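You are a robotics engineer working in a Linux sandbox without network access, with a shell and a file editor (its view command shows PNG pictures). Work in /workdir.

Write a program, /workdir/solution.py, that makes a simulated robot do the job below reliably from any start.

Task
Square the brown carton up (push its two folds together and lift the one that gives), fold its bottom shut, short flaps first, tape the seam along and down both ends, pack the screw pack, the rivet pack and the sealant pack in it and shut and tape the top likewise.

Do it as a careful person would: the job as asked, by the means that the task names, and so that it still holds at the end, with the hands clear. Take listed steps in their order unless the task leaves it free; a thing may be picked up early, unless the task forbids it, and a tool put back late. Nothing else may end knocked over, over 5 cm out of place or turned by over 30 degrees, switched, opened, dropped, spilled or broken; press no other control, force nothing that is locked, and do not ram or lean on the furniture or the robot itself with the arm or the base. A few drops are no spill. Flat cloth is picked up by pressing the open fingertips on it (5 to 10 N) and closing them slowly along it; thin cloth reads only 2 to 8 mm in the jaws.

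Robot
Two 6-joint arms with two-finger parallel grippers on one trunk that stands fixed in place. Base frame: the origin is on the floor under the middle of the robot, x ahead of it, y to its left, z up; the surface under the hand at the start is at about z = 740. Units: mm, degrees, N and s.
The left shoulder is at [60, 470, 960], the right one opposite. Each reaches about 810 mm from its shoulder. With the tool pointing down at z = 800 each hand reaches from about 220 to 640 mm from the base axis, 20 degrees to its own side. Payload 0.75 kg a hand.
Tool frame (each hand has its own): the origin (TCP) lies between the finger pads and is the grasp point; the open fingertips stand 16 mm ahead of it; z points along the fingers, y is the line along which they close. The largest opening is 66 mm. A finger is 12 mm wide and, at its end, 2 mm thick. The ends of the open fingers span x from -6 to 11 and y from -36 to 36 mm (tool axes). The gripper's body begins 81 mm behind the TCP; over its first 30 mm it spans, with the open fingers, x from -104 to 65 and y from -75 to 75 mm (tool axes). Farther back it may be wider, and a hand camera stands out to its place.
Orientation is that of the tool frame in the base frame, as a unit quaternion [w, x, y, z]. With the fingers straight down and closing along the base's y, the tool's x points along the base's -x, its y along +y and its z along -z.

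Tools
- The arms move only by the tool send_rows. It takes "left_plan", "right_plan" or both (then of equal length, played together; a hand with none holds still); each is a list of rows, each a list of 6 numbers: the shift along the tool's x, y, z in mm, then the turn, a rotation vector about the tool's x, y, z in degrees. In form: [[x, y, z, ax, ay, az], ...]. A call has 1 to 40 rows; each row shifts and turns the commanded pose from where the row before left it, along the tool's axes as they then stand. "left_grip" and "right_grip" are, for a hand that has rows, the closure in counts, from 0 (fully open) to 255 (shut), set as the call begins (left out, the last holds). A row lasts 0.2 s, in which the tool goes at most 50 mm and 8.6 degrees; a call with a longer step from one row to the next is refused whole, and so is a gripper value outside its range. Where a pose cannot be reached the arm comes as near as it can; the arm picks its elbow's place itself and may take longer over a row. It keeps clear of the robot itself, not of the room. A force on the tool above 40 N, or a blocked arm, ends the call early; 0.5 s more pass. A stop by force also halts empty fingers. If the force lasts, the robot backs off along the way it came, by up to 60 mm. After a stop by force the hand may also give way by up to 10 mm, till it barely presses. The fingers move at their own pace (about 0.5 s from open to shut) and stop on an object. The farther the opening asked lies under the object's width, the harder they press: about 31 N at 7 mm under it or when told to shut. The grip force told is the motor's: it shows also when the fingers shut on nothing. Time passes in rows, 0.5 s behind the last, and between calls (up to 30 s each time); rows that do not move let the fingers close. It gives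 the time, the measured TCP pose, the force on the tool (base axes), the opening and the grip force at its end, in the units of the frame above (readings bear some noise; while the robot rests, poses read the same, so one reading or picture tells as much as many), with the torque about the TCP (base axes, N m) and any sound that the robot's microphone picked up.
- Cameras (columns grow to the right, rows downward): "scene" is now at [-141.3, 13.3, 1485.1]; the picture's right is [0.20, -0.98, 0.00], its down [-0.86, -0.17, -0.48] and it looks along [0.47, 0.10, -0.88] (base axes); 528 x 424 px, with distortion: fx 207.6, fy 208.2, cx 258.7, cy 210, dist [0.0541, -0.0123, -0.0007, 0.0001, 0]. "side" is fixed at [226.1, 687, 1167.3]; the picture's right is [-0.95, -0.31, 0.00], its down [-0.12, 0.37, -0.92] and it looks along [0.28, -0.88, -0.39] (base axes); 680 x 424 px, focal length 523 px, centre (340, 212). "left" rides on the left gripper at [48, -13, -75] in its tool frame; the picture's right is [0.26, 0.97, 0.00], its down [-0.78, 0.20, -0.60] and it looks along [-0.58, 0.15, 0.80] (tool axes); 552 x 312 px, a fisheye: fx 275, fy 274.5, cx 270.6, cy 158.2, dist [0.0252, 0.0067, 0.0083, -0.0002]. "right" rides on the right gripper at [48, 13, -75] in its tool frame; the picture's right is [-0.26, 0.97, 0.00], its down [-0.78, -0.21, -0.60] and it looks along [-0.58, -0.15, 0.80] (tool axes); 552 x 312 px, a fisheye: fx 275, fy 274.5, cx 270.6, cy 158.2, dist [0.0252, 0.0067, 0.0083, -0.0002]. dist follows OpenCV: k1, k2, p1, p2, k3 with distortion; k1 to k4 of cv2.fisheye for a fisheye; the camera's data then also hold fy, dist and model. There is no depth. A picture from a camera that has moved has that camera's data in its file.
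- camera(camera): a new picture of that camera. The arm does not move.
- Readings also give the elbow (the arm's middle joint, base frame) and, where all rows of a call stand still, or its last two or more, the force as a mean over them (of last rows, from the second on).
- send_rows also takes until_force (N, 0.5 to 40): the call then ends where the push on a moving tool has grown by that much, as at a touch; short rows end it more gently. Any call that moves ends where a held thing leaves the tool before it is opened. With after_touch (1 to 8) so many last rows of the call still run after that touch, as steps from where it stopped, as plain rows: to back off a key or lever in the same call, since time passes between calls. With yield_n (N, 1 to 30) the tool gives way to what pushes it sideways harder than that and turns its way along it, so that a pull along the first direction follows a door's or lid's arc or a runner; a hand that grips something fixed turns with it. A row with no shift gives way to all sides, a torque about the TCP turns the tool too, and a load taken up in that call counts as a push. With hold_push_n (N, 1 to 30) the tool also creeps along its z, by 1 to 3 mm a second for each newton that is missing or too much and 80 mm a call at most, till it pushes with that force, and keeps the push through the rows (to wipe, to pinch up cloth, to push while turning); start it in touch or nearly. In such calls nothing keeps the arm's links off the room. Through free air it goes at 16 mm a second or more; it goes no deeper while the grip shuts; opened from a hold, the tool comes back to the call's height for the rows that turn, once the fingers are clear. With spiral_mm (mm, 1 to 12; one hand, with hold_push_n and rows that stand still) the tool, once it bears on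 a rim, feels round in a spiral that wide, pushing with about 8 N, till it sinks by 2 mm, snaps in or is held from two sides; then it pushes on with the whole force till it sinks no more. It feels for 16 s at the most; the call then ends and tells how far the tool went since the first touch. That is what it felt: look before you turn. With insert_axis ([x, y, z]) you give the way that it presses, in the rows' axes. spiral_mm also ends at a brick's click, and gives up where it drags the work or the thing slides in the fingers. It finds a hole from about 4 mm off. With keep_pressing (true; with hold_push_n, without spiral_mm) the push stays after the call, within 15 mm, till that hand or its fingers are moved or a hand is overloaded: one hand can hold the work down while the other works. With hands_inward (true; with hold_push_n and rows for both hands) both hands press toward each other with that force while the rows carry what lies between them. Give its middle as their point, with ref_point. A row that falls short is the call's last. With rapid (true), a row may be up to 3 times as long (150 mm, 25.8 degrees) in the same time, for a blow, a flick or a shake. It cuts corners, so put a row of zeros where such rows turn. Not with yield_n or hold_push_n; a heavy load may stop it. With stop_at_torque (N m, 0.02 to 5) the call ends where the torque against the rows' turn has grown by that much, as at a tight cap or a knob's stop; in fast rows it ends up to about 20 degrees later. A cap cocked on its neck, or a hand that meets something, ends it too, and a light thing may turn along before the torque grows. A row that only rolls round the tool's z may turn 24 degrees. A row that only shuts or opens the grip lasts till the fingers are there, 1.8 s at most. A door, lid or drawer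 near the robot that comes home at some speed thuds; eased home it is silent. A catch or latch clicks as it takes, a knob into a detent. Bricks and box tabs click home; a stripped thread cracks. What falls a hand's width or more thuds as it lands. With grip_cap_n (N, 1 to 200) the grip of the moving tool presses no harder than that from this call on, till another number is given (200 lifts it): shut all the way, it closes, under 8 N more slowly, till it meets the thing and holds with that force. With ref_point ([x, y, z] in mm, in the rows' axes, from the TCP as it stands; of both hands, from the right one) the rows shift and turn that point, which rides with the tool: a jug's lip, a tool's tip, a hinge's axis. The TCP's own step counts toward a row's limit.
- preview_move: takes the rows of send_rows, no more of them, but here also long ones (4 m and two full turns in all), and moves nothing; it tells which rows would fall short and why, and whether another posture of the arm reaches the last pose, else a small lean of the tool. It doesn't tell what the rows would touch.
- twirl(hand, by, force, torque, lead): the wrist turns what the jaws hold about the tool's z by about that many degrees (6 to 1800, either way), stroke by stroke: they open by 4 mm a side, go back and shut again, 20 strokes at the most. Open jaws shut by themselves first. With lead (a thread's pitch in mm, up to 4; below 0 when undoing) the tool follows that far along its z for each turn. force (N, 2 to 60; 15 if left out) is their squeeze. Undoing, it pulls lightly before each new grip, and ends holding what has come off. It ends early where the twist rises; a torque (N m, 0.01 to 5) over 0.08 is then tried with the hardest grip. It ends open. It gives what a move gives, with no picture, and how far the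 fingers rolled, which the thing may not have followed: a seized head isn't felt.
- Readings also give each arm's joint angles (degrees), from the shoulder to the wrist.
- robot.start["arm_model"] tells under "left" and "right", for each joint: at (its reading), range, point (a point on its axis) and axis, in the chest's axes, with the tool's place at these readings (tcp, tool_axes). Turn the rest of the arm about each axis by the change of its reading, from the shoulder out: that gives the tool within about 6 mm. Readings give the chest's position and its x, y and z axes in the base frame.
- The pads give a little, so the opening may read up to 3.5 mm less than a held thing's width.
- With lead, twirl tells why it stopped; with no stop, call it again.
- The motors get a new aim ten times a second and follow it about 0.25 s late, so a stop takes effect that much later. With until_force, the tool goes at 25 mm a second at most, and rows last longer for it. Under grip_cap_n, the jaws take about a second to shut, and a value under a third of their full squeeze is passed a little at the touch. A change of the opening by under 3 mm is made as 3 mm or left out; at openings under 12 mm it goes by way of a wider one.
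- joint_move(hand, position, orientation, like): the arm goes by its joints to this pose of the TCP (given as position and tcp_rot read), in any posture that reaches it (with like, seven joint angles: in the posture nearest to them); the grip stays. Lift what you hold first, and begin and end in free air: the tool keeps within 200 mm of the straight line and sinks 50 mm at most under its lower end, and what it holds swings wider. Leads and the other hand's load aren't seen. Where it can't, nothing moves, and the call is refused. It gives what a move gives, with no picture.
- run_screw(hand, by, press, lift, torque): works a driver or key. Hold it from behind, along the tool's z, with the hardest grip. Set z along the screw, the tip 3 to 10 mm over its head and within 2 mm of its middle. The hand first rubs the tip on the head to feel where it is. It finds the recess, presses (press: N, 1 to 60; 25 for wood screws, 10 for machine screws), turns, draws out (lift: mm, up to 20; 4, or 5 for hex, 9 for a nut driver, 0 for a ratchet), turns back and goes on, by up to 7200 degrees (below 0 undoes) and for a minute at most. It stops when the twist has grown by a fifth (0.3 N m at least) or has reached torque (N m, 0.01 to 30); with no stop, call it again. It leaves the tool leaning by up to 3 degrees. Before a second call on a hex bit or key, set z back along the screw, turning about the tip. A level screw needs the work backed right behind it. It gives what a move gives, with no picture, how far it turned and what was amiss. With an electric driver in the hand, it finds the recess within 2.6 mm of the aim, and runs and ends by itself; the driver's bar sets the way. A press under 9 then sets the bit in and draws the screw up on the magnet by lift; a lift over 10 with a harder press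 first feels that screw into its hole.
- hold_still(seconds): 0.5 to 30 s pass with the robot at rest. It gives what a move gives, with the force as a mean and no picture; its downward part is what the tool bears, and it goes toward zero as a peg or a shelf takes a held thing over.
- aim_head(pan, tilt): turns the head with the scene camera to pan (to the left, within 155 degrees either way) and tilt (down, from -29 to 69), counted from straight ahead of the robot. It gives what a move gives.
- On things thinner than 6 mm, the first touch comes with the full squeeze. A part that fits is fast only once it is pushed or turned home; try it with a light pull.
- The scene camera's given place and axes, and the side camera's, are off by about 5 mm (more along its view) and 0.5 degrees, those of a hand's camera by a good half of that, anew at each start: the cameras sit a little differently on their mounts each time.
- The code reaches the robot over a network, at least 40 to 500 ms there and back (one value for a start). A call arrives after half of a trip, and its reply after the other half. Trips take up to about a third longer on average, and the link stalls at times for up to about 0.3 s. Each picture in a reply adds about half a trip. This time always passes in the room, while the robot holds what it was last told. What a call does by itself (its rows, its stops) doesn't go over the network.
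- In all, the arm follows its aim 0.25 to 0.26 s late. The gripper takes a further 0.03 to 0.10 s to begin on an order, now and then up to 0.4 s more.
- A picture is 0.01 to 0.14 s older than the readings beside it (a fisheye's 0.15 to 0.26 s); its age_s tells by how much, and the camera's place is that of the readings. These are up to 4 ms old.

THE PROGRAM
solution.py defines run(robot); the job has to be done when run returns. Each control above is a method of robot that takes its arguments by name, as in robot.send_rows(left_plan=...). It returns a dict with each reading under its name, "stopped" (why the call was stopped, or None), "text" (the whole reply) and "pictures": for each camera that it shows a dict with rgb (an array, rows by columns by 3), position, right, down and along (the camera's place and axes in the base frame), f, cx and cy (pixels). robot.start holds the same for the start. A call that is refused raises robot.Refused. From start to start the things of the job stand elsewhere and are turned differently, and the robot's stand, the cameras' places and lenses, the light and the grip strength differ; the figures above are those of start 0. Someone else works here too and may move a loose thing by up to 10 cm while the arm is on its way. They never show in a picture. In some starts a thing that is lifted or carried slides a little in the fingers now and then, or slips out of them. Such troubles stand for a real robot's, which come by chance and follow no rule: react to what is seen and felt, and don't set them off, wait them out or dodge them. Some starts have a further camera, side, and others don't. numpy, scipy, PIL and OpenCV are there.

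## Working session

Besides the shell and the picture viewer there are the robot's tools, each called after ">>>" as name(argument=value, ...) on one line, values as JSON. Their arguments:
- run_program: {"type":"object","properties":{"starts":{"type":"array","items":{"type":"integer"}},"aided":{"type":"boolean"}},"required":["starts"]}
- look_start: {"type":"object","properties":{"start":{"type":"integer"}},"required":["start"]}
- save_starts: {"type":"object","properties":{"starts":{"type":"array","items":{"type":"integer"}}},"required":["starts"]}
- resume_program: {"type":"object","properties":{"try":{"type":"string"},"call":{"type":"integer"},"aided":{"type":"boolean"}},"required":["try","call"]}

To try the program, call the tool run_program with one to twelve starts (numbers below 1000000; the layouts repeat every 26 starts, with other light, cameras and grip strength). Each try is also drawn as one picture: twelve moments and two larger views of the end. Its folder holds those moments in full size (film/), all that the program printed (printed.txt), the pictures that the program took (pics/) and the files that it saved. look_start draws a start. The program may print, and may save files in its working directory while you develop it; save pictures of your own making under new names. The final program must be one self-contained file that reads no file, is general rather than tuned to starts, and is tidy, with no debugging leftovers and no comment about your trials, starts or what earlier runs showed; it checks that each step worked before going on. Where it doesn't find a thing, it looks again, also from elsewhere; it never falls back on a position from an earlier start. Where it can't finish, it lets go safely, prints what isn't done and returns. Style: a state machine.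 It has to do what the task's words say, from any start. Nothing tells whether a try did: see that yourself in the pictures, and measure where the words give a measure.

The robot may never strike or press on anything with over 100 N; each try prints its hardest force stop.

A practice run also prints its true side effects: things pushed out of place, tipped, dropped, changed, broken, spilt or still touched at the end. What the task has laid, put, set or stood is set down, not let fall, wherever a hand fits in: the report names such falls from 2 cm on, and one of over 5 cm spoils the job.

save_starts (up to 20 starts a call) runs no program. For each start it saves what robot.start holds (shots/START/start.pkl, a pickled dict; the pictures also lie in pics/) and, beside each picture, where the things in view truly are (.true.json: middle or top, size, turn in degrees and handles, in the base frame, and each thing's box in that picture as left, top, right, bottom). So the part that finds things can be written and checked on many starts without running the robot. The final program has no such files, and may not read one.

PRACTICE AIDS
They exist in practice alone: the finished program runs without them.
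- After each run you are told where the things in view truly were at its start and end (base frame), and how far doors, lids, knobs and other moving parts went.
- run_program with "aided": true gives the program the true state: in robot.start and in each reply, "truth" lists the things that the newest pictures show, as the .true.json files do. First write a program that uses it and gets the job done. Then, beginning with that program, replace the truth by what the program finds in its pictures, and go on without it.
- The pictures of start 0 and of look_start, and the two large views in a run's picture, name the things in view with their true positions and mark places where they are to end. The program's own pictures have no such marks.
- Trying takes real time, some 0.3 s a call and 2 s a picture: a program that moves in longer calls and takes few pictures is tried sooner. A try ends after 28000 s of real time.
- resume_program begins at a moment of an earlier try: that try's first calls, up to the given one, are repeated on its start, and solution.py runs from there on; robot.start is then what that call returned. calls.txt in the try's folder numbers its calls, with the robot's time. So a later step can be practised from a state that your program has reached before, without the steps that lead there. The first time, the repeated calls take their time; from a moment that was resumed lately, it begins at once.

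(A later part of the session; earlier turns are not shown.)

View /workdir/v/a.png

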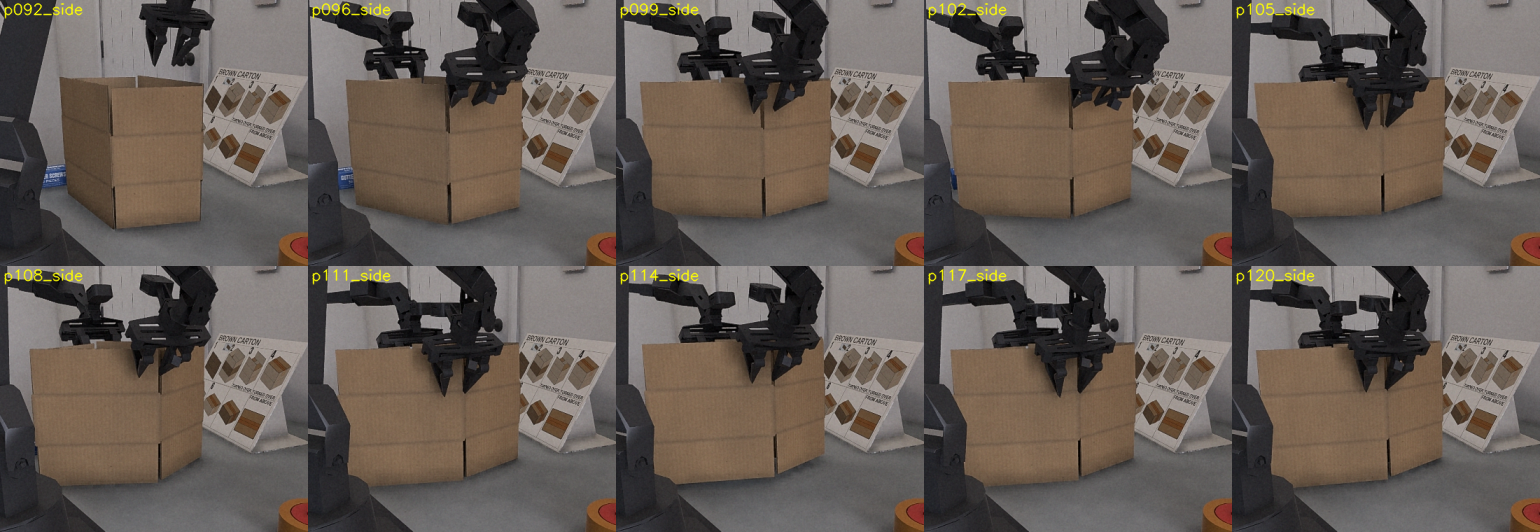

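```bash
cd /workdir && ls && cat src/ORDER && wc -l src/*.py exp/*.py && cat solution.py
```

```text
dry.py
exp
last.sh
mont.py
pics
runs
shots
solution.py
src
start0
summ.py
v
base arms view calib job
  126 src/arms.py
  118 src/base.py
  183 src/calib.py
   58 src/job.py
   66 src/view.py
   59 exp/calfit.py
   32 exp/calmodel.py
   29 exp/calmodel2.py
   62 exp/dev.py
   17 exp/fing.py
   53 exp/geo.py
   94 exp/lib.py
   16 exp/rect.py
   17 exp/standup.py
   13 exp/stiff.py
   22 exp/t_cal.py
  965 total
import sys; sys.path.insert(0,'/workdir/exp')
from geo import *
def run(robot):
    j=begin(robot,('026',88)); a=j.arms
    T=a.aim('right'); a.move(right=[T+25*Z,T+vec(-10,85,25),T+vec(-10,85,5)],step=15)
    a.move(grip=dict(right=45),wait=2); T=a.aim('right'); a.move(right=[T+50*Z,(T+100*Z).about(T.p+100*Z,X,30)]); peek(j,'side')
    S=j.robot.seen; mid=(vec(*S['back wall']['centre'])+S['brown carton']['centre'])/2-3*X; yaw=S['brown carton']['yaw']
    if mid[1]<-210: mid+=vec(-10,85,0)
    B=on_bench(*mid[:2],yaw); j.box=B
    def P(s,phi,r=55,off=2):
        t=55-max(phi,0)*.27; u=r*sind(phi)-off*cosd(phi); v=r*cosd(phi)+off*sind(phi)
        return B@tip_at((s*(121.8-u),0,183.2+v),axes((-s*sind(t),0,-cosd(t)),x=s*X))
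    both=lambda f:dict(left=f(-1),right=f(1))
    a.move(left=a.solve('left',P(-1,0,110,60),PARK),right=a.solve('right',P(1,0,130,60),PARK),grip=dict(left=45,right=45))
    a.move(**both(lambda s:P(s,0,55,35)))
    last=0
    for top in (20,50,90,110,130):
        a.move(step=6,**both(lambda s:[P(s,f) for f in np.linspace(last,top,5)])); peek(j,'side','scene')
        if top>20:
            last=top-50
            a.move(step=10,**both(lambda s:[P(s,f,off=6) for f in np.linspace(top,last,5)])); peek(j,'side','scene')
    mark(j)
```

```bash
cd /workdir && cat src/base.py src/arms.py src/job.py
```

```text
import numpy as np
import cv2
from scipy.optimize import least_squares
from scipy.spatial.transform import Rotation

X, Y, Z = np.eye(3)
HANDS = ("left", "right")


def vec(*a):
    return np.array(a, float)


def unit(v):
    v = np.asarray(v, float)
    return v / np.linalg.norm(v)


def turn(axis, degrees):
    x, y, z = unit(axis)
    K = np.array([[0, -z, y], [z, 0, -x], [-y, x, 0]])
    return np.eye(3) + sind(degrees) * K + (1 - cosd(degrees)) * (K @ K)


def rotvec(R):
    return np.degrees(Rotation.from_matrix(R).as_rotvec())


def from_rotvec(w):
    return Rotation.from_rotvec(np.radians(w)).as_matrix()


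def wrap(a, period=360.0):
    return (a + period / 2) % period - period / 2


def sind(a):
    return np.sin(np.radians(a))


def cosd(a):
    return np.cos(np.radians(a))


def heading(v):
    return np.degrees(np.arctan2(v[1], v[0]))


def axes(z, x=None, y=None):
    """Orientation with the given z axis and its x (or y) axis as near as can be to the one given."""
    z = unit(z)
    y = unit(np.cross(z, x)) if y is None else unit(np.asarray(y) - z * (z @ np.asarray(y)))
    return np.column_stack([np.cross(y, z), y, z])


class Pose:
    def __init__(self, p=(0, 0, 0), R=None):
        self.p = np.array(p, float)
        self.R = np.eye(3) if R is None else np.array(R, float)

    def __matmul__(self, other):
        if isinstance(other, Pose):
            return Pose(self.p + self.R @ other.p, self.R @ other.R)
        return np.asarray(other, float) @ self.R.T + self.p

    def __add__(self, shift):
        return Pose(self.p + shift, self.R)

    def inv(self):
        return Pose(-self.R.T @ self.p, self.R.T)

    def toward(self, other, share):
        return Pose(self.p + share * (other.p - self.p), self.R @ from_rotvec(share * rotvec(self.R.T @ other.R)))

    def about(self, point, axis, degrees):
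        T = turn(axis, degrees)
        return Pose(point + T @ (self.p - point), T @ self.R)

    def back(self, mm):
        return Pose(self.p - mm * self.R[:, 2], self.R)


# ---------------------------------------------------------------- arm geometry

UPPER_ARM, UPPER_BEND, FOREARM, WRIST_TO_TCP = 305.9, 11.31, 300.0, 199.8
JOINT_LOW = vec(-175, -104, 2, -175, -105, -175)
JOINT_HIGH = vec(175, 70, 178, 175, 126, 175)
SHOULDER = {"left": vec(60, 470, 960), "right": vec(60, -470, 960)}
MIRROR = {"left": vec(-1, 1, 1, -1, 1, -1), "right": np.ones(6)}


def arm_points(hand, q):
    """Elbow, wrist and tool pose for six joint angles."""
    q = q * MIRROR[hand]
    R = turn(Z, q[0]) @ turn(Y, q[1])
    elbow = SHOULDER[hand] + R @ turn(Y, UPPER_BEND) @ Z * UPPER_ARM
    R = R @ turn(Y, q[2])
    wrist = elbow + R[:, 2] * FOREARM
    R = R @ turn(Z, q[3]) @ turn(Y, q[4]) @ turn(Z, q[5])
    return elbow, wrist, Pose(wrist + R[:, 2] * WRIST_TO_TCP, R)


def postures(hand, pose):
    """Both wrist postures that put the tool at a pose; none if it is out of reach."""
    w = pose.p - pose.R[:, 2] * WRIST_TO_TCP - SHOULDER[hand]
    d = np.linalg.norm(w)
    if not 40 < d < UPPER_ARM + FOREARM:
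        return []
    q1 = heading(w)
    at_shoulder = np.degrees(np.arccos((UPPER_ARM ** 2 + d * d - FOREARM ** 2) / (2 * UPPER_ARM * d)))
    at_elbow = np.degrees(np.arccos((d * d - UPPER_ARM ** 2 - FOREARM ** 2) / (2 * UPPER_ARM * FOREARM)))
    q2 = np.degrees(np.arctan2(np.hypot(w[0], w[1]), w[2])) - at_shoulder - UPPER_BEND
    q3 = at_elbow + UPPER_BEND
    M = (turn(Z, q1) @ turn(Y, q2 + q3)).T @ pose.R
    q5 = np.degrees(np.arccos(np.clip(M[2, 2], -1, 1)))
    q4, q6 = heading(M[:, 2]), heading((-M[2, 0], M[2, 1]))
    return [vec(q1, q2, q3, q4, q5, q6) * MIRROR[hand],
            vec(q1, q2, q3, wrap(q4 + 180), -q5, wrap(q6 + 180)) * MIRROR[hand]]
# ---------------------------------------------------------------- moving the arms

OPEN, SHUT = 66.0, 0.0
PARK = vec(0, -15, 85, 0, 95, 0)
FINGERTIP = vec(3, 0, 16)


class Trouble(Exception):
    """A step cannot be done as planned."""


def tip_at(point, R):
    """Tool pose that puts the middle between the fingertips at a point."""
    return Pose(np.asarray(point, float) - R @ FINGERTIP, R)


class Arms:
    """Moves the tools to true poses: the joints' zero errors are taken out of commands and readings."""

    def __init__(self, robot):
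        self.robot = robot
        self.zero = {h: np.zeros(6) for h in HANDS}
        self.read(robot.start)
        self.command = dict(self.reading)

    def read(self, reply):
        self.reading = {h: Pose(reply[h + "_position"], Rotation.from_quat(np.roll(reply[h + "_tcp_rot"], -1)).as_matrix())
                        for h in HANDS}
        self.angles = {h: np.delete(np.array(reply[h + "_joint angles"], float), 2) for h in HANDS}
        self.force = {h: np.array(reply.get(h + "_mean force", reply[h + "_contact_force"]), float) for h in HANDS}
        self.width = {h: reply[h + "_gripper_width"] for h in HANDS}

    def joints(self, hand, read_pose=None):
        """True joint angles of a pose as the motors read it (by default, of the commanded one)."""
        q = self.angles[hand]
        options = postures(hand, read_pose or self.command[hand]) or [q]
        return min((q + wrap(o - q) for o in options), key=lambda o: np.abs(o - q).sum()) + self.zero[hand]

    def at(self, hand):
        return arm_points(hand, self.joints(hand, self.reading[hand]))[2]

    def aim(self, hand):
        return arm_points(hand, self.joints(hand))[2]

    def solve(self, hand, pose, near, margin=1.0):
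        """The joint angles within their ranges that reach a pose and are nearest to `near`; None if there are none."""
        options = [wrap(q - self.zero[hand]) for q in postures(hand, pose)]
        options = [q + self.zero[hand] for q in options if (q > JOINT_LOW + margin).all() and (q < JOINT_HIGH - margin).all()]
        return min(options, key=lambda q: np.abs(q - near).sum(), default=None)

    def trace(self, paths, step, swing):
        """Joint angles, row by row, that take the hands through their waypoints together.

        A pose is approached along a straight line, a set of joint angles by turning the joints evenly."""
        now = {h: self.joints(h) for h in paths}
        rows = {h: [] for h in paths}
        for k in range(max(len(path) for path in paths.values())):
            goals = {h: path[min(k, len(path) - 1)] for h, path in paths.items()}
            begin = {h: arm_points(h, now[h])[2] for h in paths}
            count = 1
            while True:
                leg, worst = {}, 0.0
                for h, goal in goals.items():
                    leg[h], q, before = [], now[h], begin[h]
                    for share in np.arange(1, count + 1) / count:
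                        if isinstance(goal, Pose):
                            pose = begin[h].toward(goal, share)
                            after = self.solve(h, pose, q)
                            if after is None or count > 60 and np.abs(after - q).max() > 60:
                                raise Trouble(f"the {h} hand cannot get to {goal.p.round()}")
                        else:
                            after = now[h] + share * (goal - now[h])
                            pose = arm_points(h, after)[2]
                        worst = max(worst, np.linalg.norm(pose.p - before.p) / step, np.abs(after - q).max() / 15,
                                    np.linalg.norm(rotvec(before.R.T @ pose.R)) / swing)
                        leg[h].append(after)
                        q, before = after, pose
                if worst <= 1.02:
                    break
                count = int(np.ceil(count * worst))
            for h in paths:
                rows[h] += leg[h]
                now[h] = leg[h][-1]
        return rows

    def move(self, step=35.0, swing=8.0, grip=None, wait=0, options=None, **paths):
        """Sends the hands along their waypoints; `grip` gives openings in mm. False if the move was cut short."""
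        paths = {h: p if isinstance(p, list) else [p] for h, p in paths.items()}
        arguments = dict(options or {})
        for h, opening in (grip or {}).items():
            arguments[h + "_grip"] = int(round(255 * (1 - opening / OPEN)))
            paths.setdefault(h, [self.joints(h)])
        rows = {h: r + r[-1:] * wait for h, r in self.trace(paths, step, swing).items()}
        for first in range(0, max(len(r) for r in rows.values()), 40):
            poses = {h: [self.command[h]] + [arm_points(h, q - self.zero[h])[2] for q in r[first:first + 40]]
                     for h, r in rows.items()}
            for h, line in poses.items():
                steps = [a.inv() @ b for a, b in zip(line, line[1:])]
                arguments[h + "_plan"] = [[*s.p.tolist(), *rotvec(s.R).tolist()] for s in steps]
            reply = self.robot.send_rows(**arguments)
            self.read(reply)
            cut_short = bool(reply["stopped"]) or "out of reach" in reply["text"]
            for h, line in poses.items():
                if not cut_short:
                    self.command[h] = line[-1]
                elif "row's line" in reply["text"]:
                    fine = [a.toward(b, s) for a, b in zip(line, line[1:]) for s in np.linspace(0, 1, 11)]
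                    self.command[h] = min(fine, key=lambda p: np.linalg.norm(p.p - self.reading[h].p))
                else:
                    self.command[h] = self.reading[h]
            if cut_short:
                return False
        return True

    def touch(self, hand, shift, force=9.0):
        """Creeps along a shift; True if something was met on the way."""
        return not self.move(step=3.0, options={"until_force": force}, **{hand: self.aim(hand) + shift})

    def settle(self, hand):
        """In free air: commands the present aim anew as a whole pose, so that no error of earlier stops is left in it."""
        pose, q = self.command[hand], self.joints(hand) - self.zero[hand]
        try:
            self.read(self.robot.joint_move(hand=hand, position=pose.p.tolist(), like=np.insert(q, 2, 0.0).tolist(),
                                            orientation=np.roll(Rotation.from_matrix(pose.R).as_quat(), 1).tolist()))
        except self.robot.Refused:
            pass
# ---------------------------------------------------------------- the job

def in_clear_view(pixels):
    """Which pixels of a hand camera's picture lie beside the fingers."""
    u, v = pixels[..., 0], pixels[..., 1]
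    return (np.abs(u - 275) < 265) & (v > 8) & (v < 304) & ((v < 80) | (np.abs(u - 272) < 60 + 0.2 * v))


class Job:
    def __init__(self, robot):
        self.robot = robot
        self.arms = Arms(robot)
        self.mount, self.scene_error = dict(MOUNT), np.zeros(6)
        self.flat = None

    def look(self, camera):
        view = View(self.robot.camera(camera=camera)["pictures"][camera])
        view.pose = nudge(view.pose, self.scene_error) if camera == "scene" else self.arms.at(camera) @ self.mount[camera]
        return view

    def park(self, *hands):
        self.arms.move(step=45, **{h: PARK for h in hands})

    def survey(self):
        self.robot.aim_head(pan=-20, tilt=50)
        self.park(*HANDS)
        self.flat = search_flat(self.look("scene"))
        return self.calibrate

    def viewpoints(self, hand):
        """Joint angles from which a hand's camera sees the flat carton, each as unlike the ones before as can be."""
        view, middle = View(self.robot.start["pictures"][hand]), self.flat @ FLAT_MIDDLE
        found, random = [], np.random.default_rng(0)
        for *eye, roll, nod in random.uniform((220, -560, 1020, 0, 4), (520, 160, 1180, 360, 18), (1500, 5)):
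            tool = Pose(eye, axes(middle - eye, x=turn(Z, roll) @ X)) @ MOUNT[hand].inv()
            tool = tool.about(vec(*eye), tool.R[:, 1], -nod)
            q = self.arms.solve(hand, tool, PARK, margin=12)
            if q is None or q[4] < 25 or abs(q[3]) > 70 or abs(q[5]) > 120 or tool.p[0] > 520:
                continue
            view.pose = tool @ MOUNT[hand]
            seen = in_clear_view(view.project(self.flat @ FLAT_TOP.points)).mean()
            found.append((np.linalg.norm(middle - eye) / 600 - seen, q))
        found, chosen = [q for _, q in sorted(found, key=lambda f: f[0])[:60]], []
        while found and len(chosen) < 9:
            chosen.append(max(found, key=lambda q: min((np.abs((q - c) * (2, 1, 1, 1, 1, 0.5)).sum() for c in chosen), default=0)))
        return sorted(chosen[:6], key=lambda q: q[5]) + chosen[6:]

    def calibrate(self):
        fit = Calibration(self.look("scene"), self.flat)
        for hand in HANDS:
            for q in self.viewpoints(hand):
                self.arms.move(step=45, **{hand: q})
                fit.add(hand, self.arms.joints(hand, self.arms.reading[hand]), self.look(hand))
                if sum(shot[0] == hand for shot in fit.shots) == 6:
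                    break
            self.park(hand)
        log(np.array(fit.solve()), fit.zero, fit.flat.p)
        self.arms.zero, self.mount, self.scene_error, self.flat = fit.zero, fit.mount, fit.scene_error, fit.flat
```

```bash
cd /workdir && cat exp/dev.py exp/geo.py exp/standup.py dry.py last.sh
```

```text
# loads the sources into one namespace
import sys, pickle, json, os, glob
ORDER=open('/workdir/src/ORDER').read().split()
for _n in ORDER: exec(compile(open(f'/workdir/src/{_n}.py').read(),f'/workdir/src/{_n}.py','exec'))
np.set_printoptions(precision=1,suppress=True,linewidth=200)
def log(*a):
    with open('log.txt','a') as f: print(*a,file=f)
def short(n): return ''.join('K' if w=='back' else w[0] for w in n.split())
class Proxy:
    """counts and logs the calls, keeps pictures with the calibrated state"""
    def __init__(s,robot): s.r=robot; s.start=robot.start; s.Refused=robot.Refused; s.n=0; s.job=None; s.seen={}; s.quiet=False
    def __getattr__(s,name):
        def call(**kw):
            r=getattr(s.r,name)(**kw); s.n+=1; j=s.job
            if name=='camera':
                c=kw['camera']; p=r['pictures'][c]; T=r.get('truth') or []
                T={t['name'].replace('brown carton ',''):t for t in (T['things'] if isinstance(T,dict) else T)}; s.seen.update(T)
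                cv2.imwrite(f'p{s.n:03d}_{c}.png',np.asarray(p['rgb'])[:,:,::-1])
                pickle.dump(dict(pic=p,truth=T,cam=c,at={h:j.arms.at(h) for h in HANDS},q={h:j.arms.joints(h,j.arms.reading[h]) for h in HANDS},w=j.arms.width,state=state(j)[0]),open(f'p{s.n:03d}_{c}.pkl','wb'))
            elif name=='send_rows':
                s.seen={}; a=j.arms; o=f"#{s.n} t{r['clock']:.0f}"; a.read(r)
                for h in HANDS:
                    if h+'_plan' not in kw: continue
                    c=a.command[h]
                    for row in kw[h+'_plan']: c=nudge(c,row)
                    if not r['stopped']: open('joints.txt','a').write(json.dumps([h,s.n,a.joints(h,c).tolist(),a.joints(h,a.reading[h]).tolist(),a.zero[h].tolist(),list(r[h+'_contact_force']),list(r[h+'_torque'])])+'\n')
                    o+=f" {h[0].upper()}{a.at(h).p.round()} e{(a.reading[h].p-c.p).round()} a{np.linalg.norm(rotvec(c.R.T@a.reading[h].R)):.0f} F{a.force[h].round()} w{a.width[h]}"
                ex=[l.replace('the force on the tool ','').split('; the comm')[0].replace('approached as far as the arm can','').replace(' (1 is at the shoulder)','') for l in r['text'].split('\n') if not l.startswith(('clock','left_','right_','chest','head','left joints','right joints','stops so far'))]
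                if ex or not s.quiet: log(' '.join(o.replace('. ',' ').replace('.]',']').replace('-0 ','0 ').split()).replace('[ ','['),*ex)
            return r
        return call
def state(j): return {k:v for k,v in j.__dict__.items() if k not in('robot','arms')},{k:v for k,v in j.arms.__dict__.items() if k in('zero','command','angles')}
def begin(robot,resume=None):
    P=Proxy(robot); j=Job(P); P.job=j
    if resume:
        P.n,(a,b)=pickle.load(open(glob.glob(f'/workdir/runs/{resume[0]}*/ck_{resume[1]}.pkl')[0],'rb')); j.__dict__.update(a); j.arms.__dict__.update(b)
    return j
def mark(j,name=''):
    j.arms.read(j.robot.hold_still(seconds=0.5)); pickle.dump((j.robot.n,state(j)),open(f'ck_{j.robot.n}.pkl','wb')); log('== checkpoint',j.robot.n,name)
def peek(j,*cams):
    for c in cams: j.robot.camera(camera=c)
    tell(j)
def tell(j):
    o=f'   truth@{j.robot.n}:'
    for n,t in sorted(j.robot.seen.items()):
        if 'now' in t and (abs(t['now'])>2.5 and short(n)!='Kw'): o+=f" {short(n)}={t['now']:.0f}"
        elif n in('brown carton','red tape gun'): o+=f" [{n.split()[-1]} {' '.join(str(int(x)) for x in t['centre'])} y{t['yaw']:.0f} t{t['tilt']:.0f}]"
    log(o)
def load(f):
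    d=pickle.load(open(f,'rb')); v=View(d['pic']); c=d['cam']; s=d['state']
    if c=='scene': v.pose=nudge(v.pose,s['scene_error'])
    elif c!='side': v.pose=d['at'][c]@s['mount'][c]
    return v,d
def aim_cam(j,hand,eye,at,nod=8,near=None):
    best=None
    for roll in range(0,360,10):
        T=Pose(eye,axes(vec(*at)-eye,x=turn(Z,roll)@X))@MOUNT[hand].inv(); T=T.about(vec(*eye),T.R[:,1],-nod)
        q=j.arms.solve(hand,T,PARK,margin=8)
        if q is None or q[4]<15: continue
        c=np.abs(q-PARK).sum()-T.p[2]
        if best is None or c<best[0]: best=(c,q)
    return best[1]
# offline geometry: hand and carton models, clearances, drawing
import sys; sys.path.insert(0,'/workdir/exp')
from dev import *
import itertools
def hexa(a,b):
    "two rectangles (z,x0,x1,y0,y1)"
    return np.array([(x,y,r[0]) for r in (a,b) for x in r[1:3] for y in r[3:5]],float)
def boxp(P,h): return P@(np.array([(x,y,z) for z in(-1,1) for x in(-1,1) for y in(-1,1)])*vec(*h))
EDGES=[(i,k) for i in range(8) for k in range(i) if bin(i^k).count('1')==1]
def hand_parts(hand,w):
    P={}; g=w/2
    for s,n in((1,'+'),(-1,'-')):
        r=[(16,-2,10,s*g,s*(g+2)),(-21,-14,17,s*(g+3.7),s*(g+15.5)),(-72,-24,26,s*(g+8),s*(g+34))]
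        P['tip'+n]=hexa(r[0],r[1]); P['fing'+n]=hexa(r[1],r[2])
    P['rail']=hexa((-77,-30,30,-62,62),(-98,-32,32,-62,62))
    P['motor']=hexa((-98,-36,20,-22,22),(-135,-36,20,-22,22))
    P['d405']=boxp(Pose((-87.4,0,-115),turn(Y,25)),(21,21,13))
    P['arm405']=hexa((-112,-70,-36,-15,15),(-140,-80,-36,-15,15))
    P['eye']=boxp(MOUNT[hand]@Pose((0,0,-10)),(12,12,10))
    P['wrist']=hexa((-135,-25,25,-28,28),(-215,-25,25,-28,28))
    return P
def cloud(c,n=5):
    t=np.linspace(0,1,n); W=np.array([[(a if i&4 else 1-a)*(b if i&2 else 1-b)*(d if i&1 else 1-d) for i in range(8)] for a in t for b in t for d in t]); return W@c
def carton_parts(B,th=90,**fl):
    "B: centre of tube; x along long wall, y to the top flaps, z front->back wall. fl: lb rb fb Kb lt rt ft Kt flap angles"
    e=vec(cosd(th),0,sind(th)); n=vec(sind(th),0,-cosd(th)); P={}
    for k,c,al,out,L,piv in(('f',-85*e,X,-Z,120,50.4),('K',85*e,X,Z,120,50.4),('l',-120*X,e,-n,85,46.8),('r',120*X,e,n,85,46.8)):
        W=Pose(c+1.8*out,np.column_stack([np.cross(Y,out),Y,out])); P[k+'w']=(B@W,vec(L,piv,1.8))
        for s,m in((-1,'b'),(1,'t')):
            P[k+m]=(B@W@Pose((0,s*piv,0),turn(X,-s*fl.get(k+m,0)))@Pose((0,s*43,0)),vec(L-3,43,1.8))
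    return P
def sdf(pts,box):
    d=np.abs(box[0].inv()@pts)-box[1]; return np.linalg.norm(np.maximum(d,0),axis=1)+np.minimum(d.max(1),0)
def clear(hand,T,w,parts,lim=12,skip=()):
    o=[]
    for n,c in hand_parts(hand,w).items():
        if n.rstrip('+-') in skip: continue
        p=T@cloud(c,7); d,k=min([(sdf(p,b).min(),k) for k,b in parts.items()]+[(p[:,2].min()-740,'bench'),(sdf(p,(Pose((-300,0,800)),vec(500,900,33))).min(),'table')])
        if d<lim: o.append(f'{n}/{k}:{d:.0f}')
    return ' '.join(o)
def wire(img,v,c,col,k=1):
    for i,m in EDGES:
        P=c[i]+np.linspace(0,1,8)[:,None]*(c[m]-c[i]); ok=((P-v.pose.p)@v.pose.R[:,2])>5
        if ok.sum()>1: cv2.polylines(img,[((v.project(P[ok])+.5)*k*16-8).astype(np.int32)],False,col,1,cv2.LINE_AA,4)
def big(v,k,gamma=1): return cv2.resize((255*(v.rgb[:,:,::-1]/255.)**gamma).astype(np.uint8),None,fx=k,fy=k,interpolation=cv2.INTER_CUBIC)
def rect(v,P,x0,x1,y0,y1,k=4,grid=10):
    x,y=np.meshgrid(np.arange(x0,x1,1/k),np.arange(y1,y0,-1/k)); px=v.project(P@np.stack([x,y,0*x],-1)).astype(np.float32)
    im=cv2.remap(np.ascontiguousarray(v.rgb[:,:,::-1]),px[...,0],px[...,1],cv2.INTER_CUBIC)
    for gx in range(int(np.ceil(x0/grid))*grid,x1,grid):
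        for gy in range(int(np.ceil(y0/grid))*grid,y1,grid): cv2.circle(im,(int((gx-x0)*k),int((y1-gy)*k)),1,(0,255,0) if gx%50 or gy%50 else (255,0,255),-1)
        if gx%(2*grid)==0: cv2.putText(im,str(gx),(int((gx-x0)*k)-10,12),0,.4,(0,255,255))
    for gy in range(int(np.ceil(y0/grid/2))*2*grid,y1,2*grid): cv2.putText(im,str(gy),(0,int((y1-gy)*k)+4),0,.4,(0,255,255))
    return im
import sys; sys.path.insert(0,'/workdir/exp')
from geo import *
C=on_bench(427,-155,-92); th=56
def hold(y,z,roll): return C@Pose((170*cosd(th),y,z),turn(X,-roll)@axes(Y,x=X))
H=5.4+170*sind(th)
def run(robot):
    j=begin(robot,('014',70)); a=j.arms
    j.park('left')
    a.move(right=a.aim('right')+vec(0,0,60))
    a.move(right=a.solve('right',hold(-165,H+110,10),vec(70,30,140,-70,-90,0)),grip=dict(right=36))
    assert a.move(right=[hold(-165,H+4,15),hold(-85,H,15),hold(-70,H+60,15)],step=15); peek(j,'side')
    a.move(grip=dict(right=0),wait=3); peek(j,'side')
    for r in (25,45,70,90):
        z=221*sind(r)+175*cosd(r)+15
        a.move(right=hold(-85+r*1.7,z,r),step=15,swing=5); peek(j,'side')
    a.move(right=hold(68,218,90),step=5); peek(j,'side'); mark(j)
    a.move(grip=dict(right=30),wait=2); a.move(right=hold(68,330,90)); peek(j,'side'); mark(j)
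#!/usr/bin/env python3
# kinematic dry run of solution.py: prints the joint angles after each move with -v
import sys,os,runpy; sys.path.insert(0,'/workdir/exp'); os.makedirs('/tmp/dry',exist_ok=True); os.chdir('/tmp/dry'); open('log.txt','w')
import dev; from dev import *
class Fake:
    Refused=KeyError
    def __init__(s):
        s.start=pickle.load(open('/workdir/shots/75/start.pkl' if os.path.exists('/workdir/shots/75') else '/workdir/shots/23/start.pkl','rb')); s.a=Arms(s); s.t=0
    def reply(s,**k):
        r=dict(s.start,text='',stopped=None,clock=s.t)
        for h in HANDS:
            c=s.a.command[h]; q=s.a.angles[h]
            r.update({h+'_position':c.p,h+'_tcp_rot':np.roll(Rotation.from_matrix(c.R).as_quat(),1),h+'_joint angles':np.insert(q,2,0),h+'_gripper_width':s.a.width[h]})
        return r
    def send_rows(s,**k):
        o=''
        for h in HANDS:
            if h+'_grip' in k: s.a.width[h]=66*(1-k[h+'_grip']/255)
            Q=[]
            for row in k.get(h+'_plan',[]):
                s.a.command[h]=nudge(s.a.command[h],row); s.a.angles[h]=s.a.joints(h); Q.append(s.a.angles[h])
            if Q: Q=np.array(Q); n=len(Q); o+=f' {h[0]} {s.a.command[h].p.round()} {Q[-1].round()} |J5|>{np.abs(Q[:,4]).min():.0f}'
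        s.t+=n*.2+.7
        if '-v' in sys.argv: print(f't{s.t:.0f}',' '.join(o.replace('.','').split()))
        return s.reply()
    def camera(s,camera):
        r=s.reply(); r['pictures']=dict(r['pictures']); r['pictures'].setdefault(camera,r['pictures']['scene']); r['truth']=s.truth; return r
    def __getattr__(s,n): return s.reply
F=Fake(); b=dev.begin
def begin(robot,resume=None):
    F.truth=[]
    if resume: F.truth=[t for f in sorted(glob.glob(f'/workdir/runs/{resume[0]}*/p[0-9]*.pkl')) if int(f.split('/p')[-1][:3])<=resume[1] for t in pickle.load(open(f,'rb'))['truth'].values()]
    j=b(robot,resume); F.a.command=dict(j.arms.command); F.a.angles=dict(j.arms.angles)
    for h in HANDS: F.a.angles[h]=F.a.joints(h)
    j.arms.read(F.reply()); return j
dev.begin=begin
runpy.run_path('/workdir/solution.py')['run'](F); print('dry ok, time',round(F.t))
#!/bin/bash
# show the log of the newest run and make a montage of its pictures: last.sh cols scale [glob]
cd $(ls -d /workdir/runs/*/ | sort | tail -1); pwd; cut -c1-${W:-230} log.txt
python3 -c "import cv2,numpy;cv2.imwrite(\"/workdir/v/a.png\",numpy.zeros((8,8,3),numpy.uint8))"; [ -n "$1" ] && /workdir/mont.py /workdir/v/a.png $1 $2 $4 ${3:-p[0-9]*.png}
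```

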